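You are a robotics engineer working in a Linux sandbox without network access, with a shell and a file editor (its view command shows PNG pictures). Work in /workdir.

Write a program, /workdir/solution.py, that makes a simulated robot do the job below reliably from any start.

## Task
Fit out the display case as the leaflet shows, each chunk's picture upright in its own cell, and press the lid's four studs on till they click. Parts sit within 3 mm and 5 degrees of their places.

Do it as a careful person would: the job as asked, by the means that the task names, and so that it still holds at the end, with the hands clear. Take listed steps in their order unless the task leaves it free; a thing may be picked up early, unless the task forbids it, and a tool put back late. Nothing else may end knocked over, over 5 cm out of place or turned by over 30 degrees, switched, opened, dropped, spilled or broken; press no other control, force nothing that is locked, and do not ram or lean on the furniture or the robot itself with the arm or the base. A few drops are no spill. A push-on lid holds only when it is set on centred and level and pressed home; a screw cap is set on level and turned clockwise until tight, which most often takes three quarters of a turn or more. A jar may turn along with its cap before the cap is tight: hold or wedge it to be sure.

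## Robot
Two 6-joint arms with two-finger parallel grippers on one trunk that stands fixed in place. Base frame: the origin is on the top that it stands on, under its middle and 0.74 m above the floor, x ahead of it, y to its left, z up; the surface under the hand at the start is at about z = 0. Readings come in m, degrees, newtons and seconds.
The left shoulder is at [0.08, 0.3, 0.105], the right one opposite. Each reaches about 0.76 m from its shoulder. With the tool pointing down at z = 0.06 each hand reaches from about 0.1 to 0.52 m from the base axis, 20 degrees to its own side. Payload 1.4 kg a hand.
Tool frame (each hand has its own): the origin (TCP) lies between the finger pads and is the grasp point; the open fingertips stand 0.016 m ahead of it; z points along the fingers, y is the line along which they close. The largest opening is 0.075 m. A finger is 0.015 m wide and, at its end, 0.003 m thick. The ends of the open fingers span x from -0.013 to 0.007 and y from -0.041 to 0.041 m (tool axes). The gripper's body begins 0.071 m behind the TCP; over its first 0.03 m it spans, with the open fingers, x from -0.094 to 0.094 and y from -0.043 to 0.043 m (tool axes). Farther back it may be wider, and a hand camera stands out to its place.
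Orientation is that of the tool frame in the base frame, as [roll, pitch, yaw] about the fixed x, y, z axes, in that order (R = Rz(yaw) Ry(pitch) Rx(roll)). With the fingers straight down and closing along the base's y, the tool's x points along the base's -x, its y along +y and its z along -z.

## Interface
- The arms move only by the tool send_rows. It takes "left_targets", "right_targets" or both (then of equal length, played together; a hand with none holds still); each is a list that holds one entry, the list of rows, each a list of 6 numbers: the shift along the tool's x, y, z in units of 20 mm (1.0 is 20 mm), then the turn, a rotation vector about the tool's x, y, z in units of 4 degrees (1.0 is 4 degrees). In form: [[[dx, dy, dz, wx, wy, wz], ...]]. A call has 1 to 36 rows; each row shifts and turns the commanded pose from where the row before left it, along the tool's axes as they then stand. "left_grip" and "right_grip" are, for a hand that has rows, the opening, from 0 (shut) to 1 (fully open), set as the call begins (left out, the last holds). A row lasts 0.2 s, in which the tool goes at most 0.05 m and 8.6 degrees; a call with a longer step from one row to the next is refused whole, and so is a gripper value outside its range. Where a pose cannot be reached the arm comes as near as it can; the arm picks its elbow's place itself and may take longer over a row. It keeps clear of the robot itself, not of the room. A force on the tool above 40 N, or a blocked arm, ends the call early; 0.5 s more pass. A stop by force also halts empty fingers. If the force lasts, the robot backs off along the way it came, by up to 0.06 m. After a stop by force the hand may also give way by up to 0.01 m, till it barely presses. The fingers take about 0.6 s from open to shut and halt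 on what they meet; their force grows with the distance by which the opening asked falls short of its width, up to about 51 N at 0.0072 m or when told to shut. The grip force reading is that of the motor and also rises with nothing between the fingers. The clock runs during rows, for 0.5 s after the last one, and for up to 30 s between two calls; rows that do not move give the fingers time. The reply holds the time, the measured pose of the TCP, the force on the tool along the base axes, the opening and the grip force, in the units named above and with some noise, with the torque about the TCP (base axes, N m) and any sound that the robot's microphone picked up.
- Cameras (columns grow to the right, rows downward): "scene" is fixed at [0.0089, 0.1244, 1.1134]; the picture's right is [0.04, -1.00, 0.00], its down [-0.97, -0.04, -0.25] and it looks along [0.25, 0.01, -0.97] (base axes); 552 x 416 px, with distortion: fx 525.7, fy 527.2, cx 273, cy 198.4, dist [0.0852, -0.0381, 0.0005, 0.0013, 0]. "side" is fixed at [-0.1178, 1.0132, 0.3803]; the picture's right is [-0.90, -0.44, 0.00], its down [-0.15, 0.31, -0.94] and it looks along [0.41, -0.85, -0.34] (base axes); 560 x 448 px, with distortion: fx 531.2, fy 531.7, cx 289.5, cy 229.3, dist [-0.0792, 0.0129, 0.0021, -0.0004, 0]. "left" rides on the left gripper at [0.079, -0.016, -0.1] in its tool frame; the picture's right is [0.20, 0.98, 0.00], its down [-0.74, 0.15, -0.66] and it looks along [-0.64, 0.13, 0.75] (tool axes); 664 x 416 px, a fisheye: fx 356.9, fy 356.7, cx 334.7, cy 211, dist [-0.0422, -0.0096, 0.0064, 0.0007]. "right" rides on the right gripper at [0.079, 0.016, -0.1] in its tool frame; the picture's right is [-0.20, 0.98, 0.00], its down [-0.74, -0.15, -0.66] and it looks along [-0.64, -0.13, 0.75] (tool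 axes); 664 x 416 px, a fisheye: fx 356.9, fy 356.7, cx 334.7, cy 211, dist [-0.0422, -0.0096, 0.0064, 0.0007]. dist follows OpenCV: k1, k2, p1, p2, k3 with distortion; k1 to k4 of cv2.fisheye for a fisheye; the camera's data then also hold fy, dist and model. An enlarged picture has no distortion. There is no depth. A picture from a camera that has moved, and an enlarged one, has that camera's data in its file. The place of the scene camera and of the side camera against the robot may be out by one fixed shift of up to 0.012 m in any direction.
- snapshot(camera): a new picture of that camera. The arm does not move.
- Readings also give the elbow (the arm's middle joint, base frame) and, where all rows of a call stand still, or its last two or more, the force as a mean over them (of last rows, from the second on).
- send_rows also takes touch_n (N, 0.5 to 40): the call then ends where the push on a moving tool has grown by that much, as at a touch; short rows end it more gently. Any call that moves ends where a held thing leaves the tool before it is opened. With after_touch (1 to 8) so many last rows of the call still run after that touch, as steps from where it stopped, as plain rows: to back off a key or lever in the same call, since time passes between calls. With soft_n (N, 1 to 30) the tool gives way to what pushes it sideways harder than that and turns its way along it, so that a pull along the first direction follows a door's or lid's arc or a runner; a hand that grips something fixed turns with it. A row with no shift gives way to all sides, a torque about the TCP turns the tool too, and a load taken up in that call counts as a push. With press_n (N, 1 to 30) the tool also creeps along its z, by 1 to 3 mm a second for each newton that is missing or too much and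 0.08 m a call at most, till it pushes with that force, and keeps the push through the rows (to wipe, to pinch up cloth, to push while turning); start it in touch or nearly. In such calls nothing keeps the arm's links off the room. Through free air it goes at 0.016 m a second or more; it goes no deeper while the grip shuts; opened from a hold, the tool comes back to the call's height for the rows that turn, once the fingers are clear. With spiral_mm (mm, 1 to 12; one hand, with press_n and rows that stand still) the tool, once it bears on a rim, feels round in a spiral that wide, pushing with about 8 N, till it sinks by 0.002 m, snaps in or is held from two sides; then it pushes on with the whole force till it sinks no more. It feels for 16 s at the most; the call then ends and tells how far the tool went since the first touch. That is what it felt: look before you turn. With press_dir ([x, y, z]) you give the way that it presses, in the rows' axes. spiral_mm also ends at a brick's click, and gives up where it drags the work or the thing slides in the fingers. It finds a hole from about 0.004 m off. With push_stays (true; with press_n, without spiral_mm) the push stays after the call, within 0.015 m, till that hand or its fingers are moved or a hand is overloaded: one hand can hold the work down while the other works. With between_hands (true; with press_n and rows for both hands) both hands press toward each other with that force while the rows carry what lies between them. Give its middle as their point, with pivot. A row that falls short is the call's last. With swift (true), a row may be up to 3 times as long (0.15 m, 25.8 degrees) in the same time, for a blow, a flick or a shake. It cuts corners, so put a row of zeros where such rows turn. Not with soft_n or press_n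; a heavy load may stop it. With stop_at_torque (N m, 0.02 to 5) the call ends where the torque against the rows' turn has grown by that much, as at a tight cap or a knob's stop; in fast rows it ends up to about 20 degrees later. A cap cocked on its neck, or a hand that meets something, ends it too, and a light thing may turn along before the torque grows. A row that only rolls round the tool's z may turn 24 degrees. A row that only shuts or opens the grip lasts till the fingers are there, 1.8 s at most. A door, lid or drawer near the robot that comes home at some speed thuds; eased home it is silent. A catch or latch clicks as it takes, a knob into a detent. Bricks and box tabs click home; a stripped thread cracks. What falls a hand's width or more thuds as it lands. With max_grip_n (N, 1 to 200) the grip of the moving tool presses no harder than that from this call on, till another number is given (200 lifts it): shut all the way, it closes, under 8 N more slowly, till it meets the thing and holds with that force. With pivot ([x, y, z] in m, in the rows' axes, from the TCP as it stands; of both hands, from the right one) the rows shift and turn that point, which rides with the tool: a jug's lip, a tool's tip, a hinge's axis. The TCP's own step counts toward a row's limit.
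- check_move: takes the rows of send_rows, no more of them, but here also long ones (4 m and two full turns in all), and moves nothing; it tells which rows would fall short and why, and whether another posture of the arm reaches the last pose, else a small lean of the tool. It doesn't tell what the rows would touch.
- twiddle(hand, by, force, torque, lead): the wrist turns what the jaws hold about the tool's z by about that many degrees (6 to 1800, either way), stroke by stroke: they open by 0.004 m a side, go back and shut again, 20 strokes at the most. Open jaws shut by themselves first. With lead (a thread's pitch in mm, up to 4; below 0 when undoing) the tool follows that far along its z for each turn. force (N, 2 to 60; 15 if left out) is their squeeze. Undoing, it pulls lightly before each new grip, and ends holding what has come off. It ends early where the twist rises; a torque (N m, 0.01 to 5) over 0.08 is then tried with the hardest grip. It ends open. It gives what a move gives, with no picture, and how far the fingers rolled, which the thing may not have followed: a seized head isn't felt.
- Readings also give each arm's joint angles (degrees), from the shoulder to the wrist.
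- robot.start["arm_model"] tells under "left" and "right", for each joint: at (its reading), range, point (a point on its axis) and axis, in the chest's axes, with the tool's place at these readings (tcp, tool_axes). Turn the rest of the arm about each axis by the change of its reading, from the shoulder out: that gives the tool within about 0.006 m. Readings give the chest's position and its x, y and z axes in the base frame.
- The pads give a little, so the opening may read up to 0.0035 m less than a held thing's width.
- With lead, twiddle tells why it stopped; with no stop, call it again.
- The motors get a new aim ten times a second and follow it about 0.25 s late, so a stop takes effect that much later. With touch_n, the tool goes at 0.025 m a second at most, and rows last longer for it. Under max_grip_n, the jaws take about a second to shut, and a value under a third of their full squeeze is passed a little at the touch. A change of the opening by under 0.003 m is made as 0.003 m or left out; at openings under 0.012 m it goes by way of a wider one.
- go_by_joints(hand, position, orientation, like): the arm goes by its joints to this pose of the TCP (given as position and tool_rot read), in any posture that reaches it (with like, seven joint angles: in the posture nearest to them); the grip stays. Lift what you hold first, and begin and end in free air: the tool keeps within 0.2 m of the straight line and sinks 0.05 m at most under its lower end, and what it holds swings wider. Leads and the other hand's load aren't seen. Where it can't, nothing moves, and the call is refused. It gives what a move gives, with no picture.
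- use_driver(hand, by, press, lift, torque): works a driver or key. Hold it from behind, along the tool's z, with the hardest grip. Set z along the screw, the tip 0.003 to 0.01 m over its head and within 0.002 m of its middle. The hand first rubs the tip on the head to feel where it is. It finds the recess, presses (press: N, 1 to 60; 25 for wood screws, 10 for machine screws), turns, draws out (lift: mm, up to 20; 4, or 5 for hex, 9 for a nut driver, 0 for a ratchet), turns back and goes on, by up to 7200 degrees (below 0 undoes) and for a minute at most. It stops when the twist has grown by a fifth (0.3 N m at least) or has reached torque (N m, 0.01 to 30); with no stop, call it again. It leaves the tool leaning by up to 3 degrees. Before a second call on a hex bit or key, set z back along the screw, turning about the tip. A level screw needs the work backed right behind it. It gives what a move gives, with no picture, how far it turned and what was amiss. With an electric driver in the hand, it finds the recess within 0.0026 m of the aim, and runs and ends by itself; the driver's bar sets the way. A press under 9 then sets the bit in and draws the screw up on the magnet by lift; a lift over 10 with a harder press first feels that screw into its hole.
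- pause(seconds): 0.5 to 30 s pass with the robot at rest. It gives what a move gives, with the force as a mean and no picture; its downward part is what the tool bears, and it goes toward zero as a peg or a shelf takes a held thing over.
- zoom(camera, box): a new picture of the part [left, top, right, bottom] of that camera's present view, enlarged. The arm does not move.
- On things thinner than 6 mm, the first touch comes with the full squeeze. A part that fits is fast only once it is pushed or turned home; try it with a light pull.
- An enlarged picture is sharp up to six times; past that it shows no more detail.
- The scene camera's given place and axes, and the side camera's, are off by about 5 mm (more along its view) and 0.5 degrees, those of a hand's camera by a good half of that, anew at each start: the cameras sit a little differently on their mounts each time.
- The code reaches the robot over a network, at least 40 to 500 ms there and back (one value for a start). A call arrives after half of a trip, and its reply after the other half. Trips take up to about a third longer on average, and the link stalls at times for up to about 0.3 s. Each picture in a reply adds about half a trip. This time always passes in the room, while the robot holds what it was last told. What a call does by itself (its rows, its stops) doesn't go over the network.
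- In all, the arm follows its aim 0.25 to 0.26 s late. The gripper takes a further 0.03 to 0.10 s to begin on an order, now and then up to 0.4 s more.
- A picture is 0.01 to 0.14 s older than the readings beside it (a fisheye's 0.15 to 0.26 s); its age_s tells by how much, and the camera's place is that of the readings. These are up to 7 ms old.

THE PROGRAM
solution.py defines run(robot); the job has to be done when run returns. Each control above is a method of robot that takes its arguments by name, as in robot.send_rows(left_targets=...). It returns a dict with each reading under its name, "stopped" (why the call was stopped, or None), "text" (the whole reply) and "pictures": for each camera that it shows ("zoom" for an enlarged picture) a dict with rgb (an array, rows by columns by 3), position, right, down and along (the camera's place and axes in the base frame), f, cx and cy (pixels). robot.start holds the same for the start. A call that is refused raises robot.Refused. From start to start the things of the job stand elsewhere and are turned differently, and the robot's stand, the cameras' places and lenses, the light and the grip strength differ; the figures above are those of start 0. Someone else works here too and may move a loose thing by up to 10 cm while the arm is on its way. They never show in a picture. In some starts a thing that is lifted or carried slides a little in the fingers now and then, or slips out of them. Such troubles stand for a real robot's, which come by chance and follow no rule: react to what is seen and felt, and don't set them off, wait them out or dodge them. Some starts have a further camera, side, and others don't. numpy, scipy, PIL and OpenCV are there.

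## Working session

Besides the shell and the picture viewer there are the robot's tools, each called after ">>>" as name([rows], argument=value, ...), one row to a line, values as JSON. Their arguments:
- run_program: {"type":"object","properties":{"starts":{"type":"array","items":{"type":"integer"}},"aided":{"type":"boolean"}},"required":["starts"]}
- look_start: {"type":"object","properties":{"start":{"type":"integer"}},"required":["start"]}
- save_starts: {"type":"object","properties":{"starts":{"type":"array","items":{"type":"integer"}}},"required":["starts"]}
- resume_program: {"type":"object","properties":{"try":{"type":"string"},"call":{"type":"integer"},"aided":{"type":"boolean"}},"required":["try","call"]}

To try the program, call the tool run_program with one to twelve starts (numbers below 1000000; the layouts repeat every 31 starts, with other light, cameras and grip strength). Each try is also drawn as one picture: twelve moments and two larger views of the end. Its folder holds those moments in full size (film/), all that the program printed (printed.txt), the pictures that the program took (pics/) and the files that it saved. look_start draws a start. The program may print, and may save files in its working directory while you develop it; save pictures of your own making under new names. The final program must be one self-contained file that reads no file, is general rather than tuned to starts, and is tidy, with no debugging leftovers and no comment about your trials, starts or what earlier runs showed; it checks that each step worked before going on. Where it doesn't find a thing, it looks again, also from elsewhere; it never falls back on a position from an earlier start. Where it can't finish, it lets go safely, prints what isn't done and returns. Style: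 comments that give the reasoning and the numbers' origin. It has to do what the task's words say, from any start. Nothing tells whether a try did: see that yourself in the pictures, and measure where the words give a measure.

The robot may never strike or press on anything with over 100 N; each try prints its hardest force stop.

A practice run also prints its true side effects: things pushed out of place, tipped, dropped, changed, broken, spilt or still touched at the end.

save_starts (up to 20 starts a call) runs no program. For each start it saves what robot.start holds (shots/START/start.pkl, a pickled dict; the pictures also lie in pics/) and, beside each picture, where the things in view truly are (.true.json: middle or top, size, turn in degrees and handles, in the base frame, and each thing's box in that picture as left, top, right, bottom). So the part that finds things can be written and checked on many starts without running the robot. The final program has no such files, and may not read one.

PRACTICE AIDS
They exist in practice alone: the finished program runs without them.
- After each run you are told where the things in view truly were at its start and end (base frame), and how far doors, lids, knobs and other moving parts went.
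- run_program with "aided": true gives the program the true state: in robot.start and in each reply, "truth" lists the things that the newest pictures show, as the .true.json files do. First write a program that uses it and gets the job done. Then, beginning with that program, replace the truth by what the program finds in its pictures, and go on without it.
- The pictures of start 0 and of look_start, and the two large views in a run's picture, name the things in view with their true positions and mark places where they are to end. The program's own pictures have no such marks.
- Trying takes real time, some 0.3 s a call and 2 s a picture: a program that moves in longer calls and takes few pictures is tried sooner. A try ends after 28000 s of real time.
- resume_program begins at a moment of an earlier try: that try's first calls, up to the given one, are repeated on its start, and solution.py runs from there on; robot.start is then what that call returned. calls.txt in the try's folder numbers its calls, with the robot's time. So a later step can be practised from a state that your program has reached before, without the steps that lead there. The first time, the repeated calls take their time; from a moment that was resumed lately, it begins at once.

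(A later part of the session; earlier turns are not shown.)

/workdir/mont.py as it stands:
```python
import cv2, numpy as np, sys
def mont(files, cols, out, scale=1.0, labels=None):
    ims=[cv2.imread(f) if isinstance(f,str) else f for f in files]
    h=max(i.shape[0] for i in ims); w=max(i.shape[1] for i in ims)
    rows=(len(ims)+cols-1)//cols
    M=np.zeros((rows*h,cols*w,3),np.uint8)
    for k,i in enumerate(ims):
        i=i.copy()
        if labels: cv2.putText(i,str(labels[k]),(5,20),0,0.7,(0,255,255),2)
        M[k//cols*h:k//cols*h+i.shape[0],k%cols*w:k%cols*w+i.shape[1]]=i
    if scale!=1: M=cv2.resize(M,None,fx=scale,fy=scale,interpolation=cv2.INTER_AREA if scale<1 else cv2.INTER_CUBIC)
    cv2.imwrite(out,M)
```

```bash
cd /workdir && cat src/50_kin.py src/55_hand.py src/60_belief.py src/65_arm.py
```

```text
# ---------------------------------------------------------------- the arm's kinematics
# Lengths and ranges are those of robot.start["arm_model"]. My six joints: swing about the
# upright, three pitches (shoulder, elbow, wrist), the wrist's sideways lean, and the roll.

BASES = {"left": np.array([0.06, 0.3, 0.105]), "right": np.array([0.06, -0.3, 0.105])}
SHOULDER, UPPER_ARM, FOREARM, FOREARM_BEND, WRIST_LINK = 0.02, 0.264, 0.2522, 13.76 * DEG, 0.074
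WRIST_TO_TCP = np.array([0.0445, 0.0, 0.166])
LOWEST = np.array([-148, -88, 2, -88, -88, -118]) * DEG
HIGHEST = np.array([148, 118, 175, 88, 88, 118]) * DEG


def about(axis, angles):
    """Rotation matrices about x, y or z (0, 1, 2) for an array of angles."""
    R = np.zeros(np.shape(angles) + (3, 3))
    i, j = (axis + 1) % 3, (axis + 2) % 3
    R[..., axis, axis] = 1
    R[..., i, i] = R[..., j, j] = np.cos(angles)
    R[..., j, i] = np.sin(angles)
    R[..., i, j] = -R[..., j, i]
    return R


def skeleton(side, q):
    """Shoulder, elbow, forearm's end and wrist centre (... x 4 x 3) at joint angles q (... x 6)."""
    pitch = np.cumsum(q[..., 1:4], -1) - [0, FOREARM_BEND, 0]
    links = np.stack([np.sin(pitch), 0 * pitch, np.cos(pitch)], -1) * [[UPPER_ARM], [FOREARM], [WRIST_LINK]]
    points = np.cumsum(np.concatenate([0 * links[..., :1, :] + [SHOULDER, 0, 0], links], -2), -2)
    return BASES[side] + points @ about(2, -q[..., 0])


def tool_pose(side, q):
    T = np.zeros(q.shape[:-1] + (4, 4))
    T[..., :3, :3] = about(2, q[..., 0]) @ about(1, q[..., 1:4].sum(-1)) @ about(0, q[..., 4]) @ about(2, q[..., 5])
    T[..., :3, 3] = skeleton(side, q)[..., 3, :] + T[..., :3, :3] @ WRIST_TO_TCP
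    T[..., 3, 3] = 1
    return T


def joints_for(side, T, beyond=np.nan):
    """Joint angles, elbow up, for tool poses (... x 4 x 4). Past the arm's length, the cosine of its bend is beyond."""
    wrist = T[..., :3, 3] - T[..., :3, :3] @ WRIST_TO_TCP - BASES[side]
    swing = np.arctan2(wrist[..., 1], wrist[..., 0])
    R = about(2, -swing) @ T[..., :3, :3]
    pitch = np.arctan2(R[..., 0, 2], R[..., 2, 2]) % (2 * np.pi)
    lean = -np.arcsin(np.clip(R[..., 1, 2], -1, 1))
    roll = np.arctan2(R[..., 1, 0], R[..., 1, 1])
    out = np.hypot(wrist[..., 0], wrist[..., 1]) - SHOULDER - WRIST_LINK * np.sin(pitch)
    up = wrist[..., 2] - WRIST_LINK * np.cos(pitch)
    cosine = (out ** 2 + up ** 2 - UPPER_ARM ** 2 - FOREARM ** 2) / (2 * UPPER_ARM * FOREARM)
    bend = np.arccos(np.where(np.abs(cosine) < 1, cosine, beyond))
    shoulder = np.arctan2(out, up) - np.arctan2(FOREARM * np.sin(bend), UPPER_ARM + FOREARM * np.cos(bend))
    elbow = bend + FOREARM_BEND
    return np.stack([swing, shoulder, elbow, pitch - shoulder - elbow, lean, roll], -1)


# ---------------------------------------------------------------- the hand
# Tool frame, millimetres. A finger's edge toward the camera is straight; the other one slants.
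# Each level: z, x of the slanting edge, thickness.

FINGER_LEVELS = [(15.5, -5.5, 3), (-12, -31, 8), (-34, -51, 17), (-47, -92, 23), (-55, -92, 26)]
FINGER_EDGE, WIDEST = 7, 0.075
MOUNTS = {"left": nudge([0.079, -0.016, -0.1, -0.5997, -0.488, 1.3039]),        # the cameras, as designed
          "right": nudge([0.079, 0.016, -0.1, -0.515, -0.6326, 1.69])}


def finger_corners(gap, side, extra=0.0):
    """A finger's four corners at each level, grown by extra millimetres."""
    inner = gap / 2 / MM
    return np.array([box((x - 1.4 * extra, FINGER_EDGE + extra),
                         (side * (inner - extra / 2), side * (inner + thickness + extra)), (z + extra,))
                     for z, x, thickness in FINGER_LEVELS])


@functools.lru_cache(None)
def hand_shape(gap):
    pieces = [box((-95, 10), (-50, 50), (-86, -51)), box((-75, -14), (-30, 30), (-190, -86)),
              box((66, 104), (-34, 34), (-128, -93)), box((-14, 70), (-22, 22), (-140, -105))]
    for side in -1, 1:
        levels = finger_corners(gap, side, 1.2)
        pieces += [np.vstack(pair) for pair in zip(levels, levels[1:])]
    return Shape([(points, HIDING) for points in pieces])


def hand_balls(side, gap):
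    """The hand as balls (x, y, z, radius): bare points on the fingers' ends, with room to spare elsewhere."""
    balls = [(0.085, MOUNTS[side][1, 3], -0.11, 0.019), (0.05, 0, -0.12, 0.016), (0.015, 0, -0.125, 0.016)]
    balls += [(x, y, -0.069, 0.024) for x in (-0.08, -0.043, -0.006) for y in (-0.033, 0, 0.033)]
    balls += [(-0.0445, 0, z, 0.036) for z in (-0.11, -0.14, -0.17)]
    for finger in -1, 1:
        levels = finger_corners(gap, finger)
        for k, radius, count in (0, 0.0, 7), (1, 2 * MM, 3), (2, 5 * MM, 3):
            points = np.linspace(levels[k], levels[k + 1], count)[k > 0:].reshape(-1, 3)
            balls += [(*point, radius) for point in points]
    return np.array(balls)


def limb_balls(side, q):
    """Upper arm, forearm and wrist motors as balls: centres (... x n x 3) and radii."""
    joints = skeleton(side, q)
    motor = joints[..., 3, :] + (about(2, q[..., 0]) @ about(1, q[..., 1:4].sum(-1)))[..., 0] * -0.065
    shares = np.array([[0.6, 0.4, 0], [0.4, 0.6, 0], [0.2, 0.8, 0], [0, 1, 0], [0, 0.7, 0.3], [0, 0.35, 0.65], [0, 0, 1]])
    centres = [shares @ joints[..., :3, :], motor[..., None, :], (motor + joints[..., 2, :] - joints[..., 3, :])[..., None, :]]
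    return np.concatenate(centres, -2), np.array([0.036, 0.036, 0.04, 0.07, 0.06, 0.05, 0.045, 0.045, 0.025])


class FingerOutline:
    """The open fingers as their own camera sees them; fitting it tells how the camera sits on the hand."""

    roughness = Shape.roughness

    def __init__(self, gap):
        g = gap / 2 / MM
        strokes = [((7, g + 20.34, -42), (7, g + 10.32, -18)), ((7, g + 6.81, -7), (7, g + 3.44, 12)),
                   ((7, g + 2.2, 15.48), (7, g + 0.5, 15.48)), ((-10.32, g, 10), (-38.51, g + 1.5, -22))]
        one = np.vstack([line(np.array(a) * MM, np.array(b) * MM, pitch * MM)
                         for (a, b), pitch in zip(strokes, (1.9, 1.4, 0.4, 1.9))])
        self.edges = np.vstack([one, one * [1, -1, 1, 1, -1, 1]])
        self.steps = np.outer(np.repeat([1, -1], len(one)), [-0.05, -0.2, 0.6])

    def outline(self, picture, T, others):
        _, uv, normal = edge_pixels(picture, T, self.edges)
        keep = picture.inside(uv)
        return self.edges[keep, :3], normal[keep], self.steps[keep]


# ---------------------------------------------------------------- what is believed about the room

class Belief:
    """One Kalman filter over all that is uncertain: the cameras' seats, the errors of the arms'
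    readings and the things' poses. A picture of one thing so improves the aim at all others.
    It also serves as the room's own frame."""

    def __init__(self):
        self.cov, self.members = np.zeros((0, 0)), []

    def admit(self, member, cov):
        member.span = slice(len(self.cov), len(self.cov) + len(cov))
        self.cov = np.pad(self.cov, (0, len(cov)))
        self.members.append(member)
        self.loosen(member, cov)

    def loosen(self, member, cov, keep=1.0):
        """Keep that share of what was known of a member, and add this much uncertainty."""
        keep = np.ones(len(cov)) * keep
        self.cov[member.span] *= keep[:, None]
        self.cov[:, member.span] *= keep
        self.cov[member.span, member.span] += cov

    def locate(self):
        return np.eye(4), np.zeros((6, len(self.cov)))

    def between(self, a, b):
        """Pose of b in the frame of a, and how it changes with the filter's state."""
        (A, Ja), (B, Jb) = a.locate(), b.locate()
        G = inverse(A) @ B
        return G, Jb - adjoint(inverse(G)) @ Ja

    def surprise(self, J, fit, floor):
        """By how many standard deviations a fit would shift the belief."""
        own = J @ self.cov @ J.T
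        pull = np.linalg.solve(np.eye(6) + fit.information @ (own + floor), fit.pull)
        return np.sqrt(abs(pull @ own @ pull))

    def learn(self, J, fit, floor):
        """Take in a fit; floor is the error that the models and lenses leave however good it looks."""
        damping = np.linalg.inv(np.eye(6) + fit.information @ (J @ self.cov @ J.T + floor))
        gain = self.cov @ J.T @ damping
        change = gain @ fit.pull
        self.cov = self.cov - gain @ fit.information @ J @ self.cov
        self.cov = (self.cov + self.cov.T) / 2
        for member in self.members:
            member.correct(change[member.span])


class Frame:
    """A roughly known pose that rides on a parent: the room, a hand or another thing."""

    def __init__(self, belief, parent, local, cov):
        self.belief, self.parent, self.local = belief, parent, local
        belief.admit(self, cov)

    @property
    def T(self):
        return self.locate()[0]

    def locate(self):
        T, J = self.parent.locate()
        J = adjoint(inverse(self.local)) @ J
        J[:, self.span] += np.eye(6)
        return T @ self.local, J

    def correct(self, change):
        self.local = self.local @ nudge(change)

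    def loosen(self, shift, angle):
        self.belief.loosen(self, spread(shift, angle))

    def assume(self, frame, T, shift, angle):
        """Take it as known, to within so much, that it lies at pose T in another frame."""
        (believed, J), information = self.belief.between(frame, self), np.linalg.inv(spread(shift, angle))
        self.belief.learn(J, Fit(T, None, information, information @ as_six(inverse(believed) @ T)), 0)

    def reset(self, parent, local, cov):
        self.parent, self.local = parent, local
        self.belief.loosen(self, cov, keep=0.0)

    def ride_on(self, parent):
        self.local, J = self.belief.between(parent, self)
        self.parent = parent
        change = np.eye(len(self.belief.cov))
        change[self.span] = J
        self.belief.cov = change @ self.belief.cov @ change.T


# ---------------------------------------------------------------- moving an arm

CARRY_HEIGHT = 0.105        # of the tool: a held part then passes 2 cm or more over the case and its lid


class Setback(Exception):
    """A step did not go as planned."""


def over(T, rise):
    """Where the tool waits before it goes to T: straight up by rise, then back along its own axis."""
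    back = np.maximum(CARRY_HEIGHT - T[..., 2, 3] - rise, 0.015)
    result = T.copy()
    result[..., :3, 3] += rise * UP - back[..., None] * T[..., :3, 2]
    return result


class Arm:
    """Takes true poses and sends the commands that lead there. The true joint angles are the read
    ones plus a fixed offset, a sag in step with the joint's load, and the gears' play."""

    OFFSET_SD = np.array([1.2, 1.2, 1.2, 1.5, 2.0, 2.0]) * DEG
    SAG, SAG_SD = np.array([0, 0.04, 0.3, 0.6, 0.5, 0]) * DEG, np.array([0, 0.08, 0.15, 0.3, 0.4, 0]) * DEG   # per N m
    PLAY_SD = np.array([0.12, 0.05, 0.06, 0.12, 0.16, 0.13]) * DEG
    ROW = np.repeat([0.02, 4 * DEG], 3)         # the units of send_rows

    def __init__(self, robot, side, belief):
        self.robot, self.side, self.belief = robot, side, belief
        self.error = np.array([np.zeros(6), self.SAG, np.zeros(6)])
        belief.admit(self, np.diag(np.r_[self.OFFSET_SD, self.SAG_SD, self.PLAY_SD] ** 2))
        self.camera = Frame(belief, self, MOUNTS[side], spread([1.5 * MM, 1.5 * MM, 4 * MM], 0.35 * DEG))
        self.q, self.load, self.clicks, self.shunned = None, None, 0, []
        self.take(robot.start)
        self.command = self.reading

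    def take(self, reply):
        roll, pitch, yaw = np.array(reply[self.side + "_tool_rot"]) * DEG
        self.reading = pose(reply[self.side + "_position"], about(2, yaw) @ about(1, pitch) @ about(0, roll))
        self.gap, self.reply = reply[self.side + "_finger_gap"], reply
        self.clicks += "snap" in str(reply.get("heard")) or "click" in str(reply.get("heard"))
        q = joints_for(self.side, self.reading, beyond=1.0)
        if self.q is not None:      # a joint that moves by more than its play may come to rest anywhere in it
            moved = np.abs(q - self.q)
            keep = np.exp(-0.02 - moved / (0.5 * DEG))
            self.error[2] *= keep
            drift = (0.08 * DEG) ** 2 * moved
            self.belief.loosen(self, np.diag(np.r_[drift, np.zeros(6), (1 - keep ** 2) * self.PLAY_SD ** 2]),
                               np.r_[np.ones(12), keep])
        self.q = q

    def loosen(self, angle):
        self.belief.loosen(self, np.diag(np.r_[np.full(6, angle ** 2), np.zeros(12)]))

    def loads(self, q):
        """Gravity's torque on each joint, less that of a middling posture; the masses are rough guesses."""
        near = q + np.vstack([np.zeros(6), 1e-5 * np.eye(6)])
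        height = skeleton(self.side, near)[..., 2] @ [0.65, 1.1, 0.9, 0.4]
        height += tool_pose(self.side, near)[:, 2] @ [-0.0445, 0, -0.09, 1]
        return 9.81 * (height[0] - height[1:]) / 1e-5 - [0, 7.4, 5.6, 0, 0, 0]

    def misreading(self, q):
        return self.error[0] + self.error[1] * self.loads(q) + self.error[2]

    @property
    def joints(self):
        return self.q + self.misreading(self.q)

    @property
    def T(self):
        return tool_pose(self.side, self.joints)

    def locate(self):
        T, *near = tool_pose(self.side, self.joints + np.vstack([np.zeros(6), 1e-4 * np.eye(6)]))
        each = np.array([as_six(inverse(T) @ N) for N in near]).T / 1e-4
        J = np.zeros((6, len(self.belief.cov)))
        J[:, self.span] = np.c_[each, each * self.loads(self.q), each]
        return T, J

    def correct(self, change):
        self.error += change.reshape(3, 6)

    def strain(self, T):
        """How near to its limits the arm is at these poses; infinite where it cannot get there."""
        q = joints_for(self.side, T) - self.error[0]
        spare = np.minimum(q - LOWEST, HIGHEST - q).min(-1)
        slack = (UPPER_ARM + FOREARM) * (1 - np.cos((q[..., 2] - FOREARM_BEND) / 2))
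        cost = (np.maximum([1.2 - spare / (9 * DEG), 3 - spare / DEG, 2 - slack / 0.016], 0) ** 2).sum(0)
        for posture in self.shunned:
            cost = cost + 6 * np.exp(-np.abs(q + self.error[0] - posture).max(-1) / (5 * DEG))
        return np.where((spare > 0) & (slack > 3 * MM), cost, np.inf)

    def allows(self, *poses):
        """Ask if the robot would go to those of these poses that lie near its own body, from which it keeps
        further than I do. Shun any that it would not."""
        for T in poses:
            if min(length(T[:2, 3] - place[:2]) for place in [*BASES.values(), 0 * UP]) > 0.19:
                continue
            q = joints_for(self.side, T)
            row = as_six(inverse(self.command) @ self.commands_for([q])[0]) / self.ROW
            if "no clear posture" in self.robot.check_move(**{self.side + "_targets": [[row.tolist()]]})["text"]:
                trace("refused", self.side, q / DEG)
                self.shunned.append(q)
                return False
        return True

    def solids(self, q=None):
        """The arm as (shape, pose) pairs, to tell what it hides and what it stands in the way of."""
        q = self.joints if q is None else q
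        cube = block((-1, 1), (-1, 1), (-1, 1)) @ about(2, -q[0])
        lumps = [centre + cube * radius for centre, radius in zip(*limb_balls(self.side, q))]
        limbs = [[BASES[self.side] + 0.04 * cube, lumps[2]], lumps[3:7], lumps[6:]]
        return [(Shape([(np.vstack(limb), HIDING) for limb in limbs]), np.eye(4)),
                (hand_shape(round(self.gap, 3)), tool_pose(self.side, q))]

    def send(self, commands, gap=None, **options):
        """Run through these commanded poses, one row each. Tells why the robot stopped early, if it did."""
        if gap is not None:
            options[self.side + "_grip"] = float(np.clip(gap / WIDEST, 0, 1))
        for first in range(0, len(commands), 36):
            rows = []
            for T in commands[first:first + 36]:
                rows.append((as_six(inverse(self.command) @ T) / self.ROW).tolist())
                self.command = T
            self.take(self.robot.send_rows(**{self.side + "_targets": [rows]}, **options))
            trace("send", self.side, len(rows), options, self.reply)
            if self.reply["stopped"] or "press_n" in options:
                self.command = self.reading
                return self.reply["stopped"]
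        return None

    def commands_for(self, path):
        return tool_pose(self.side, np.array([q - self.misreading(q) for q in path]))

    def commands_near(self, poses):
        """Commands for true poses close by, which keep the strain that the joints are under now."""
        here, *commands = self.commands_for(joints_for(self.side, np.array([self.T, *poses]), beyond=1.0))
        return [advanced(T, apart(here, self.command)) for T in commands]

    def commands_along(self, path, step, rest=2):
        """Rows along a fine path of true joint angles, easing in and out, with some still rows at the end."""
        poses = self.commands_for(path)
        lag = apart(poses[0], self.command)
        changes = np.array([apart(A, B) for A, B in zip(poses, poses[1:])])
        effort = np.maximum(np.linalg.norm(changes[:, :3], axis=1) / step, np.linalg.norm(changes[:, 3:], axis=1) / (7 * DEG))
        effort = np.r_[0, np.cumsum(effort + 1e-9)]
        count = int(effort[-1] + 2.0)
        pace = np.minimum(np.minimum(np.arange(count) + 1, count - np.arange(count)), 2.5)
        commands = []
        for done in np.cumsum(pace) / pace.sum():
            at = np.interp(done * effort[-1], effort, np.arange(len(poses)))
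            k = min(int(at), len(changes) - 1)
            commands.append(advanced(poses[k], (at - k) * changes[k] + (1 - done) * lag))
        return commands + commands[-1:] * rest

    def straight(self, *goals):
        """Joint angles along straight lines of the tool through these poses."""
        corners = [self.T, *goals]
        poses = [advanced(A, share * apart(A, B)) for A, B in zip(corners, goals) for share in np.linspace(0, 1, 6)]
        if np.isnan(joints_for(self.side, goals[-1])).any():
            raise Setback("out of reach")
        return joints_for(self.side, np.array(poses), beyond=1.0)

    def follow(self, path, step=0.04, gap=None, free=True):
        """Go along a path that should meet nothing; free: it ends touching nothing, too."""
        stopped = self.send(self.commands_along(path, step), gap)
        short = length(apart(self.reading, self.command)[:3])
        if free or short > 0.02:
            self.command = self.reading         # from here on, steps count from where the arm came to rest
        if stopped or short > 0.02:
            self.shunned.append(path[-1])
            raise Setback(f"the {self.side} arm was held up")

    def move(self, *goals, step=0.015, gap=None, free=True):
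        self.follow(self.straight(*goals), step, gap, free)

    def withdraw(self, rise):
        """Go straight up and then back along the tool; near the arm's limits, a little inward or outward too."""
        inward = unit((BASES[self.side] - self.T[:3, 3]) * [1, 1, 0])
        aside = np.array([0, 0.015, -0.015, 0.03, -0.03, 0.05])
        goals = np.array([shifted(over(self.T, rise), far * inward) for far in aside])
        self.move(shifted(self.T, rise * UP), goals[np.argmin(self.strain(goals) + 300 * np.abs(aside))], step=0.012)

    def settle(self, goal, gap=None):
        """Go to a nearby pose exactly. Friction leaves a joint up to a third of a degree off its
        command; a shiver that dies away brings it to the middle of that band."""
        commands = self.commands_along(self.straight(goal), 0.015, rest=0)
        q = joints_for(self.side, commands[-1])
        swing = np.linspace(0.6, 0.1, 10) * (-1) ** np.arange(10) * DEG
        shiver = tool_pose(self.side, q + np.outer(swing, [1, 0.7, -1, 1, 1, 1]))
        if self.send(commands + list(shiver) + commands[-1:] * 2, gap):
            raise Setback(f"the {self.side} arm was held up")
        self.command = self.reading

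    def grip(self, gap, **options):
        self.send([self.command] * 5, gap, **options)
```

```bash
cd /workdir && cat exp/trace.py exp/e5.py exp/e7.py exp/e8.py; cat st.py f3.py ed.py sm.sh lg.sh
```

```text
import pickle, time, os
np.set_printoptions(precision=2, suppress=True, linewidth=250)
U_=np.r_[[MM]*3,[DEG]*3]
_st={'n':0,'t0':time.time(),'calls':0,'pics':[]}
def log(*a):
    with open('log.txt','a') as f: print('%4d %3d'%(time.time()-_st['t0'],_st['calls']),*a,file=f)
def trace(kind,*a):
    if kind=='send':
        side,n,opt,r=a; _st['calls']+=1; _st['truth']=r.get('truth',_st.get('truth'))
        extra=[l for l in r['text'].split('\n') if not l.startswith(('left_','right_','clock','chest','left joints','right joints'))]
        log('  send',side[0],n,{k:(round(v,2) if isinstance(v,float) else v) for k,v in opt.items() if k!='press_dir'},np.array(r[side+'_position'])/MM,'F',r.get(side+'_mean force',r[side+'_contact_force']),'gap',r[side+'_finger_gap'],r['stopped'] or '',*extra)
    elif kind=='overview':
        job,m=a; d=dict(m.__dict__); d['rgb']=np.clip(m.rgb,0,255).astype('uint8')
        pickle.dump({'start':job.robot.start,'q':[x.q for x in job.arms],'mos':d,'mat':job.mat},open('over.pkl','wb'))
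    elif kind=='setback':
        dump(a[1])
        import traceback; log('SETBACK#%d'%_st['dumps'],a[0],'@',' '.join(f.name for f in traceback.extract_tb(__import__('sys').exc_info()[2])[1:]))
    elif kind=='left':
        job,part,seat=a; t=''
        c=tr('disp'); key=part.name[:5] if part not in job.studs+[job.lid] else 'press' if part in job.studs else 'clear'
        key='red' if key.startswith('red') else key
        if c and tr(key):
            C=standing(*c[0][0][:2],c[0][1]*DEG)@inverse(job.case.T)@part.site.T@seat; b=min(tr(key),key=lambda x:length(x[0]-C[:3,3]))
            t='TRUE %s yaw %.0f tilt %s'%((carry(inverse(C),b[0])/MM).round(1),(b[1]-yaw_of(C)/DEG+90)%180-90,b[2])
        log('LEFT',part.name,(as_six(inverse(seat)@inverse(part.site.T)@part.T)/U_).round(1),'max %.1f'%(np.abs(job.off_seat(part,seat)).max()/MM),t)
    elif kind=='measured':
        job,thing,cam,fit,doubt=a; arm=cam.parent
        if arm in job.arms:
            with open('meas.pkl','ab') as f: pickle.dump(dict(n=_st['n'],name=thing.name,side=arm.side,q=arm.q,load=arm.load and arm.load.name,held=job.hand_of(thing) is arm,parent=getattr(thing.parent,'name',None),G=fit.T,info=fit.information,pull=fit.pull,guess=inverse(cam.T)@thing.T,doubt=doubt,T=thing.T,cam=cam.local,err=arm.error.copy(),truth=_st.get('truth'),share=fit.share,F=arm.reply[arm.side+'_contact_force']),f)
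    elif kind=='picture':
        _st['calls']+=1; a[0].n=len(_st['pics']); _st['pics'].append(0)
    elif kind=='fit':
        thing,pics,guess,cov,fit,others=a; _st['n']+=1
        log('  fit#%d'%_st['n'],thing.name,pics[0].camera,len(pics),'share %.2f n %d'%(fit.share,fit.count),'d',as_six(inverse(guess)@fit.T)/U_,'sd',np.sqrt(np.diag(fit.cov))/U_)
        ims=[]
        for pic in pics:
            im=np.ascontiguousarray((255*(np.clip(pic.rgb[...,::-1],0,255)/255)**0.75).astype('uint8'))
            for T,col in ((guess,(0,0,255)),(fit.T,(0,255,255))):
                if isinstance(thing.shape,Chunk): X=np.vstack([circle(.0135,.019,30),line((-.007,-.0106,.019),(.007,-.0106,.019),2*MM)[:,:3]])
                else: X=thing.shape.outline(pic,T,others)[0] if T is fit.T else thing.shape.corners
                for uv in pic.project(carry(T,X)): cv2.circle(im,tuple(np.int32(np.clip(uv,-1e4,1e4)*16)),9,col,-1,cv2.LINE_AA,4)
            if pic.width>700:
                c=np.clip(pic.project(fit.T[:3,3]).astype(int)-[300,220],0,[pic.width-600,pic.height-440]); im=im[c[1]:c[1]+440,c[0]:c[0]+600]
            ims.append(cv2.imencode('.jpg',im,[1,88])[1])
        with open('fits.pkl','ab') as f: pickle.dump((_st['n'],thing.name,ims,[getattr(p,'n',0) if p.width<700 else -1 for p in pics],guess,fit.T,cov,[({k:getattr(getattr(s,'knob',s),k) for k in ('faces','materials','middle','radius')} if s is not LID else None,T) for s,T in others if length(carry(T,s.middle)-fit.T[:3,3])<s.radius+thing.shape.radius+.15],fit.share),f)
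    else: log(kind,*a)
def dump(job):
    M=job.belief.members; idx=lambda m: None if m is None else -1 if m is job.belief else M.index(m)
    S=[{k:(idx(v) if k in('parent','load') else v) for k,v in m.__dict__.items() if k in('parent','load','local','error','q','gap','known','fitted','command','reading')} for m in M]
    _st['dumps']=_st.get('dumps',0)+1
    pickle.dump({'S':S,'cov':job.belief.cov,'mat':job.mat,'truth':_st.get('truth')},open('state%d.pkl'%_st['dumps'],'wb'))
def tr(name): return [(t['centre'],t['yaw'],t['tilt']) for t in _st['truth'] or [] if t['name'].startswith(name)]
import traceback
def run(robot):
    try: Job(robot).work(); log('DONE')
    except Exception: log(traceback.format_exc())
import traceback
def run(robot):
    try:
        job=Job(robot); job.persist(job.survey); job.persist(job.find_front); rng=np.random.default_rng(int(time.time()))
        for part in job.dividers: job.persist(job.install,part)
        for part in job.studs+job.chunks:
            try:
                arm,grip,spot=job.plan(part); job.take(arm,part,grip)
                T=(spot if spot is not None else standing(*(part.site.T@part.seat)[:2,3],yaw_of(part.T)))@inverse(part.local); T=over(T,0.02)
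                if np.isinf(arm.strain(T)): T=shifted(arm.T,0.05*unit((BASES[arm.side]+[.25,0,0]-arm.T[:3,3])*[1,1,0]))
                cs=arm.commands_along(job.route(arm,joints_for(arm.side,T),arm.gap),0.04); k=rng.integers(1,max(2,len(cs)-3))
                arm.send(cs[:k]); p=arm.T[:3,3]; arm.send(cs[k:],arm.gap+0.006); arm.load=None; part.known=False; part.stand(part.T,.1,1.)
                log('DROP',part.name,p)
            except Setback as e:
                log('SETBACK',e); job.back_off()
                for a in job.arms:
                    if a.load: a.grip(.06); a.load.known=False; a.load.stand(a.load.T,.1,1.); a.load=None
        for a in job.arms: job.park(a,carry(job.case.T,box((-150,0,150),(-150,0,150),(0,))))
        m=job.sharp_scene(); d=dict(m.__dict__); d['rgb']=np.clip(m.rgb,0,255).astype('uint8')
        r=robot.snapshot(camera='scene'); _st['truth']=r['truth']; dump(job); pickle.dump(d,open('end.pkl','wb'))
        for t in r['truth']: log('END',t['name'],np.round(t['centre'],3),t['tilt'])
        log('DONE')
    except Exception: log(traceback.format_exc())
import traceback
def old(job,arm,size,rows,sink=0.0):
    part, poses = arm.load, []
    for k in range(1, rows + 1):
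        one, other, lengthwise = size * min((k + 3) / 16, 1, (rows - k) / 4) * np.sin(np.array([1.57, 1.1, 0.45]) * k)
        change = standing(lengthwise, (one + other) / 2, (one - other) / (2 * part.shape.high[0]), -sink * (k / rows) ** 0.6)
        poses.append(part.T @ change @ inverse(part.local))
    job.case.loosen([MM, MM, 0], [0, 0, 0.3 * DEG])
    return arm.commands_near(poses)
# row, x, height A, height B, swing A, swing B
KEYS=np.array([(0,0,6,6,0,0),(4,2.5,2,12,0,0),(9,2.5,-2,9,.3,0),(15,2.5,-3,8,1,0),(24,2.5,-4,7,1,0),(28,2,-7,6,.3,0),(35,-3,-7,6,.3,0),(38,-3.5,-7,2,0,0),(43,-4,-7,-2,0,.3),(49,-4,-7,-3,0,1),(58,-4,-7,-4,0,1),(64,-1,-8,-8,0,0)])
def two(job,arm,seat,size,end):
    part=arm.load; half=part.shape.high[0]; poses=[]
    for k in range(1,65):
        x,a,b,sa,sb=(np.interp(k,KEYS[:,0],c) for c in KEYS.T[1:])
        sa,sb=np.array([sa,sb])*size*np.sin(1.25*k)
        ch=standing(end*x*MM,(sa+sb)/2,end*(sb-sa)/2/half,DIVIDER_HEIGHT+(a+b)/2*MM)@pose(R=about(1,end*(a-b)*MM/2/half))
        poses.append(job.tool_at(part,seat@ch))
    job.case.loosen([MM, MM, 0], [0, 0, 0.3 * DEG])
    return arm.commands_near(poses)
def run(robot):
    try:
        job=Job(robot); job.persist(job.survey); job.persist(job.find_front)
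        for part in job.dividers[:3]:
            part.known=True; job.regroup(); arm=job.persist(job.fetch,part); seat=job.bring(arm)
            off=lambda:(as_six(inverse(seat)@inverse(job.case.T)@part.T)/U_).round(1)
            near=-np.sign(inverse(part.local)[0,3])
            for v in 'NFONFO':
              try:
                job.line_up(arm,seat,0.034,1.2*MM); o0=off()
                if v=='O':
                    arm.move(job.tool_at(part,seat,0.03),free=False); arm.send(old(job,arm,1.5*MM,36,8*MM)); o1=''
                else:
                    cs=two(job,arm,seat,3*MM,near if v=='N' else -near); arm.send(cs[:36]); o1=off(); arm.send(cs[36:])
                o2=off(); job.press(arm,3,old(job,arm,1.5*MM,18)); job.press(arm,3); o3=off()
                ok=o3[2]<8; log('TRY',part.name,v,ok,o0,o1,o2,o3,'near',near,'radial %.1f'%(part.T[:2,0]@unit((part.T[:3,3]-BASES[arm.side])[:2])))
                if ok: arm.move(shifted(arm.T,0.036*UP),step=.008); job.see_both(arm)
                else: job.level(arm,seat@pose((0,6*MM,DIVIDER_HEIGHT)))
              except Setback as e: log('SETBACK',e)
            job.persist(job.install,part) if False else None
            for k in range(4):
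                try: job.place(part); break
                except Setback as e: log('SETBACK',e); job.back_off()
        log('DONE')
    except Exception: log(traceback.format_exc())
Job.wiggle=old
# restore(run, n) -> job at setback n
from dev import *
import dev
class R: Refused=KeyError
def restore(run,n):
    d=pickle.load(open(f'runs/{run}/state{n}.pkl','rb')); r=R(); r.start=pickle.load(open(f'runs/{run}/over.pkl','rb'))['start']
    job=Job(r); M=job.belief.members
    for m,s in zip(M,d['S']):
        for k,v in s.items(): setattr(m,k,(None if v is None else job.belief if v==-1 else M[v]) if k in('parent','load') else v)
    job.belief.cov,job.mat,job.truth=d['cov'],d['mat'],d['truth']; job.regroup(); job.front_known=True
    return job
from f1 import *
import dev,os
class R: pass
FL=[]
def tr(kind,*a):
    if kind=='fit': FL.append('%s %.2f'%(a[0].name[:3],a[4].share))
    elif kind=='nameplate': FL.append('NP %.2f'%a[2])
def mkjob(s):
    dev.trace=tr
    f=sorted(glob.glob(f'runs/*_start{s}/over.pkl')); r=R()
    if f:
        d=pickle.load(open(f[-1],'rb')); m=Picture.__new__(Picture); m.__dict__=d['mos']; m.rgb=m.rgb.astype('float32')
    else:
        d=pickle.load(open(f'runs/010_start{s}/log.pkl','rb')); m=load(s); m.camera='scene'; m.shows_arms=False
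    r.start=d['start']; job=Job(r)
    for a,q in zip(job.arms,d['q']): a.q=q
    job.mat=mat_bounds(m); job.m=m
    miss=[t.name for t in job.things if t not in job.dividers and not job.find(t,m)]; job.read_nameplate(m)
    return job,miss
def one(s):
    t0=time.time(); FL.clear(); job,miss=mkjob(s); T=truth(s%31) if s<31 else job.robot.start['truth']
    E=np.array([(t.T[:2,3]-x['centre'][:2])/MM for t in job.chunks+[job.case,job.lid] if t.known for x in T if x['name'].split()[0 if 'chunk' in t.name else -1]==t.name.split()[0]])
    return f'{s} {time.time()-t0:.0f}s miss {miss} err {E.mean(0).round()} +-{np.abs(E-E.mean(0)).max():.0f} '+' '.join(f for f in FL if float(f.split()[1])<2)
if __name__=='__main__':
    from multiprocessing import Pool
    cv2.setNumThreads(1)
    for l in Pool(2).imap(one,map(int,sys.argv[1:])): print(l)
def sub(p,*pairs):
    p='/workdir/src/'+p if '/' not in p else p
    import glob; p=glob.glob(p+'*')[0]; s=open(p).read()
    for a,b in zip(pairs[::2],pairs[1::2]):
        assert s.count(a)==1,(s.count(a),a)
        s=s.replace(a,b)
    open(p,'w').write(s)
#!/bin/bash
# sm.sh run-prefix : setbacks etc.
for d in runs/$1*; do echo "== $d $(tail -1 $d/log.txt | cut -c1-100)"; grep -h "SETBACK\|heard\|Error\|DONE\|stopped in${2:+\\|$2}" $d/log.txt | sed 's/  */ /g; s/send \(.\) .*gap [0-9.]*/\1/; s/; the commanded.*//; s/(the readings.*//' | cut -c1-150 | awk '{k=$0; sub(/^ *[0-9]+ [0-9]+ (SETBACK#[0-9]+)?/,"",k); if(k!=p)print; p=k}' | head -${3:-25}; done
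#!/bin/bash
# lg.sh run from-pattern [n]
sed -n "/$2/,\$p" runs/$1/log.txt | grep -v "in hand\|^ *[~^]*$\|^    [a-z]" | sed 's/ sd .*//; s/  */ /g; s/_grip//' | cut -c1-${4:-170} | head -${3:-60}
```

```bash
cd /workdir && for f in runs/0{1,2}*/log.txt; do grep -n -B400 "left the tool\|leaves the tool\|held thing" $f | grep "plan\|left the\|held thing" | tail -2 | sed "s|^|$f |; s/  */ /g" | cut -c1-220; done | grep -v "runs/023" | head -30; ls runs | sed 's/_.*//' | uniq -c | tr '\n' ' '; cat dev.py; diff src_bak24/70_room.py src/70_room.py | grep '^<' | head -50
```

```text
runs/018_start1/log.txt 71- 124 47 plan stud 1 at [ 0.36 0.43 -0. ] cost 0.00 direct 0.00 left tilt 0 None
runs/018_start1/log.txt 81: 142 56 send l 11 {} [363.3 425.7 90.4] F [0.4, -0.5, -0.1] gap 0.0 stopped in row 8 (left hand): the held thing left the tool; the commanded pose is now the measured one stopped in row 8 (left
runs/020_start6/log.txt 30- 183 24 plan long divider at [0.24 0.57 0. ] cost 0.00 direct 0.00 left tilt 0 None
runs/020_start6/log.txt 185: 497 98 send l 36 {} [264.6 444.9 136.7] F [0.1, 0.9, 1.3] gap 0.0 stopped in row 18 (left hand): the held thing left the tool; the commanded pose is now the measured one stopped in row 18 (le
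runs/022_start17/log.txt 433- 822 227 plan short divider 1 at [0.19 0.07 0. ] cost 2.80 direct 2.89 left tilt 0 [ 0.12 -0.07]
runs/022_start17/log.txt 443: 835 236 send l 13 {} [175. 36.6 118.9] F [-0.6, 1.6, -0.8] gap 0.0 stopped in row 5 (left hand): the held thing left the tool; the commanded pose is now the measured one heard: thud stopped 
      1 003       1 004       1 005       3 006       1 007       1 008       1 009      12 010       2 011       2 012       4 013       3 014       2 015       2 016       2 017       2 018       3 019      10 020       2 021      12 022       8 023       4 024 import glob,pickle,sys,json,time
import numpy as np
np.set_printoptions(precision=4, suppress=True, linewidth=200)
def trace(*a): pass
for _f in sorted(glob.glob('/workdir/src/*.py')): exec(compile(open(_f).read(),_f,'exec'))
from mont import mont
U=U_=np.r_[[MM]*3,[DEG]*3]
def draw(pic,shape,T,others=(),z=2,im=None,col=None):
    if im is None: im=cv2.resize((255*(pic.rgb[...,::-1]/255)**0.75).astype('uint8'),None,fx=z,fy=z,interpolation=cv2.INTER_CUBIC)
    if isinstance(shape,Chunk): X=np.vstack([circle(.0135,.019,40),line((-.007,-.0106,.019),(.007,-.0106,.019),MM)[:,:3]]); st=np.ones((len(X),1))
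    else: X,n,st=shape.outline(pic,T,others)
    for uv,s in zip(pic.project(carry(T,X)),st):
        cv2.circle(im,tuple(np.int32(((uv+.5)*z-.5)*16)),12,col or ((0,255,255) if s.any() else (255,255,0)),-1,cv2.LINE_AA,4)
    return im
<     def stand(self, T, shift, angle):
<         """Believe it to stand flat on the table at about T."""
<         self.reset(self.belief, standing(*T[:2, 3], yaw_of(T)), spread([shift, shift, 0.2 * MM], [0.001, 0.001, angle]))
<     def find(self, thing, picture, area=TABLE):
<         """Search a picture for a thing that stands somewhere on the table."""
<         camera, before = self.cameras[picture.camera], (thing.parent, thing.local, self.belief.cov.copy())
<         riders = [other for other in self.things if thing in (other, other.parent)]
<         others, tried = self.solids(riders, self.arms * picture.shows_arms), []
<         picture.T = camera.T
<         def possible(T):
<             """On the mat and, if it is small, not just a detail of some other thing."""
<             return (((T[:2, 3] > self.mat[0]) & (T[:2, 3] < self.mat[1] + 0.03)).all() and
<                     (thing.shape.radius > 0.05 or not self.hidden(picture.camera, behind, others)[0]))
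<         for guess in thing.guesses(picture, area):
<             if not possible(guess):
<                 continue
<             thing.stand(guess, 0.1, 1.0)
<             told[5, 5] = (3 * DEG) ** -2
<             tried.append((fit.share * (fit.count >= thing.least) * possible(camera.T @ fit.T), len(tried), guess, J, fit))
<             if len(tried) == 6 or (len(tried) % 2 == 0 and max(tried)[0] > thing.enough + 0.15):
<             thing.parent, thing.local, self.belief.cov = before
<         _, _, guess, J, fit = max(tried)
<         thing.stand(guess, 0.1, 1.0)
```

```bash
cd /workdir && grep -l "not in the hand as" runs/02*/log.txt; for f in $(grep -l "not in the hand as" runs/02[2-4]*/log.txt); do echo == $f; grep -m1 -B400 "not in the hand as" $f | grep "plan" | tail -1;  grep -m1 -B7 "not in the hand as" $f | sed 's/ sd .*//; s/  */ /g' | cut -c1-170; done
```

```text
runs/022_start14/log.txt
runs/022_start19/log.txt
runs/023_start17/log.txt
runs/023_start21/log.txt
runs/023_start22/log.txt
runs/023_start23/log.txt
runs/023_start28/log.txt
== runs/022_start14/log.txt
1235 392 plan green chunk at [ 0.12 -0.04  0.  ] cost 4.68 direct 4.68 right tilt 35 None
1262 404 fit#194 green chunk right 1 share 0.69 n 2285 d [-0. 0.01 -0.03 -0.22 0.06 0.09]
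1262 404 in hand green chunk [ 2. -0.5 21.65 -107.72 -107.36 33.37]
1265 405 send r 6 {} [369.5 160.8 41. ] F [-0.76, -1.11, -0.05] gap 0.033 hardest press of base, trunk or arm so far: 46 N stops so far: 3, the hardest at 59 N
1269 406 send r 14 {} [368.9 159.7 35.5] F [0.3, -0.3, 0.4] gap 0.033 hardest press of base, trunk or arm so far: 46 N stops so far: 3, the hardest at 59 N
1271 407 fit#195 case right 1 share 0.85 n 348 d [ 0.61 0.62 0.62 0.09 -0.13 0.1 ]
1271 407 fit#196 green chunk right 1 share 0.00 n 0 d [0. 0. 0. 0. 0. 0.]
1271 407 fit#197 green chunk right 1 share 0.00 n 0 d [0. 0. 0. 0. 0. 0.]
1271 407 SETBACK#4 the green chunk is not in the hand as it was @ install place set_in line_up see_both see_load
== runs/022_start19/log.txt
1972 563 plan green chunk at [0.23 0.01 0.  ] cost 6.90 direct 6.90 right tilt 40 None
2009 577 fit#245 green chunk right 1 share 0.46 n 1505 d [-0.02 -1.28 -0.28 -0.47 -0.27 0.04]
2009 577 in hand green chunk [ 4.66 -0.4 20.17 -104.95 -104.74 37.55]
2009 577 line up [-4.63 0.58 3.99 -0.41 0.51 -0.4 ] 4.744591355305292
2015 578 send r 14 {} [374.9 206.5 43.9] F [-0.4, -0.6, 0.3] gap 0.0331 
2016 579 fit#246 case right 1 share 0.73 n 343 d [ 1.1 -0.58 0.29 -0.04 -0.1 0.17]
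2016 579 fit#247 green chunk right 1 share 0.00 n 0 d [0. 0. 0. 0. 0. 0.]
2016 579 fit#248 green chunk right 1 share 0.00 n 0 d [0. 0. 0. 0. 0. 0.]
2016 579 SETBACK#8 the green chunk is not in the hand as it was @ install place set_in line_up see_both see_load
== runs/023_start17/log.txt
 322  88 plan short divider 2 at [0.26 0.22 0.  ] cost 1.94 direct 1.94 right tilt 25 None
 330 94 at grasp [ 0.37 -0.39 2.51 0.15 -0.15 -0.17]
 332 95 send r 5 {'right_grip': 0.0} [246.6 197.9 38. ] F [1.2, 2.9, 0.33] gap 0.0051 
 335 96 send r 10 {} [243.3 176.4 104.5] F [1.45, 2.38, 0.33] gap 0.0051 
 339 97 send r 15 {} [ 254.4 -220.3 107. ] F [0.68, 0.46, 0.38] gap 0.0051 
 340 98 fit#68 case right 1 share 0.92 n 908 d [-1.49 0.14 -0.56 0.31 0.21 -0.2 ]
 340 98 fit#69 short divider 2 right 1 share 0.36 n 12 d [-1.14 0.16 0.81 -0.07 0.21 0.23]
 340 98 fit#70 short divider 2 right 1 share 0.36 n 12 d [-1.27 0.08 2.17 -0.13 1.52 0.21]
 340 98 SETBACK#1 the short divider 2 is not in the hand as it was @ install place bring see_both see_load
== runs/023_start21/log.txt
 335  84 plan short divider 2 at [0.32 0.54 0.  ] cost 0.00 direct 0.00 left tilt 0 None
 656 158 send l 36 {} [320. 270.1 57.6] F [-1.7, 0.2, -0.4] gap 0.0051 
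 667 159 send l 30 {} [322.1 269.6 54.9] F [0.3, 0.1, 0.0] gap 0.0051 
 667 159 shallow [-1.25 -0.08 20.55 -0.1 0.44 0.04]
 674 160 send l 21 {'press_n': 5} [323.2 269.8 53.9] F [0.27, 0.17, 4.82] gap 0.0051 
 675 161 fit#102 case left 1 share 0.83 n 653 d [-0.51 -0.01 -0.19 -0.09 -0. 0.15]
 675 161 fit#103 short divider 2 left 1 share 0.42 n 10 d [ 1.32 -0.22 0.4 0.01 0.15 -0.08]
 675 161 fit#104 short divider 2 left 1 share 0.44 n 11 d [ 2.57 -0.2 2.99 -0.14 0.7 0.08]
 675 161 SETBACK#2 the short divider 2 is not in the hand as it was @ install place slot_in see_both see_load
== runs/023_start22/log.txt
 456 126 plan short divider 2 at [0.22 0.1  0.  ] cost 0.09 direct 0.09 right tilt 5 None
 792 201 send r 15 {'press_n': 6} [ 226.5 -190.3 60.5] F [-0.81, -0.38, 4.93] gap 0.005 
 792 201 level [-5.71 -0.37 1.62 0.44 1.33 -0.13]
 794 202 send r 4 {} [ 223.7 -192.3 62.3] F [0.02, -0.49, -0.94] gap 0.005 
 797 203 send r 14 {} [ 217.8 -187.2 67.2] F [-0.6, -0.1, 0.9] gap 0.005 
 798 204 fit#111 case right 1 share 0.96 n 836 d [-0.42 0.04 0.02 0.12 -0.07 -0.1 ]
 798 204 fit#112 short divider 2 right 1 share 0.38 n 13 d [-0.45 0.02 -0.3 -0.01 0.83 0.03]
 798 204 fit#113 short divider 2 right 1 share 0.39 n 14 d [-0.37 -0.02 0.93 0.01 1.75 0. ]
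 798 204 SETBACK#2 the short divider 2 is not in the hand as it was @ install place slot_in line_up see_both see_load
== runs/023_start23/log.txt
 651 147 plan short divider 2 at [0.26 0.56 0.  ] cost 0.00 direct 0.00 left tilt 0 None
 979 220 send l 36 {} [319.1 254.5 50.7] F [-1.4, 1.5, -0.1] gap 0.0053 
 993 221 send l 30 {} [321.2 254.2 48.4] F [1.0, 0.0, -0.2] gap 0.0053 
 993 221 shallow [-2.13 0.59 22.33 0.05 0.22 -0.05]
1003 222 send l 21 {'press_n': 5} [321.1 254.2 45. ] F [-0.92, 0.94, 6.67] gap 0.0053 
1004 223 fit#137 case left 1 share 0.87 n 649 d [ 0.44 0.22 -0.47 -0.01 -0.02 -0.05]
1004 223 fit#138 short divider 2 left 1 share 0.32 n 7 d [ 1.04 -0.12 -0.1 0.01 0.22 -0.13]
1004 223 fit#139 short divider 2 left 1 share 0.36 n 7 d [ 2.9 0.04 -2.29 -0. -2. -0.04]
1004 223 SETBACK#3 the short divider 2 is not in the hand as it was @ install place slot_in see_both see_load
== runs/023_start28/log.txt
 504 115 plan short divider 2 at [0.26 0.56 0.  ] cost 0.00 direct 0.00 left tilt 0 None
 920 209 send l 36 {} [303.6 265.1 56.8] F [-0.1, 0.1, -0.6] gap 0.0051 
 934 210 send l 30 {} [307. 264.3 54.5] F [-1.3, 0.5, 0.2] gap 0.0051 
 934 210 shallow [-0.56 1.28 22.12 -0.05 0.48 -0.25]
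 943 211 send l 21 {'press_n': 5} [309.2 264.8 52.2] F [0.51, 0.74, 5.17] gap 0.0051 
 944 212 fit#127 case left 1 share 0.76 n 599 d [ 0.82 0.43 -0.61 -0.17 -0.08 -0.04]
 945 212 fit#128 short divider 2 left 1 share 0.34 n 7 d [ 1.07 -0.12 -0.06 -0. 0.28 -0.11]
 945 212 fit#129 short divider 2 left 1 share 0.32 n 5 d [ 2.46 -0.11 3.24 -0.06 -1.25 0.01]
 945 212 SETBACK#3 the short divider 2 is not in the hand as it was @ install place slot_in see_both see_load
```

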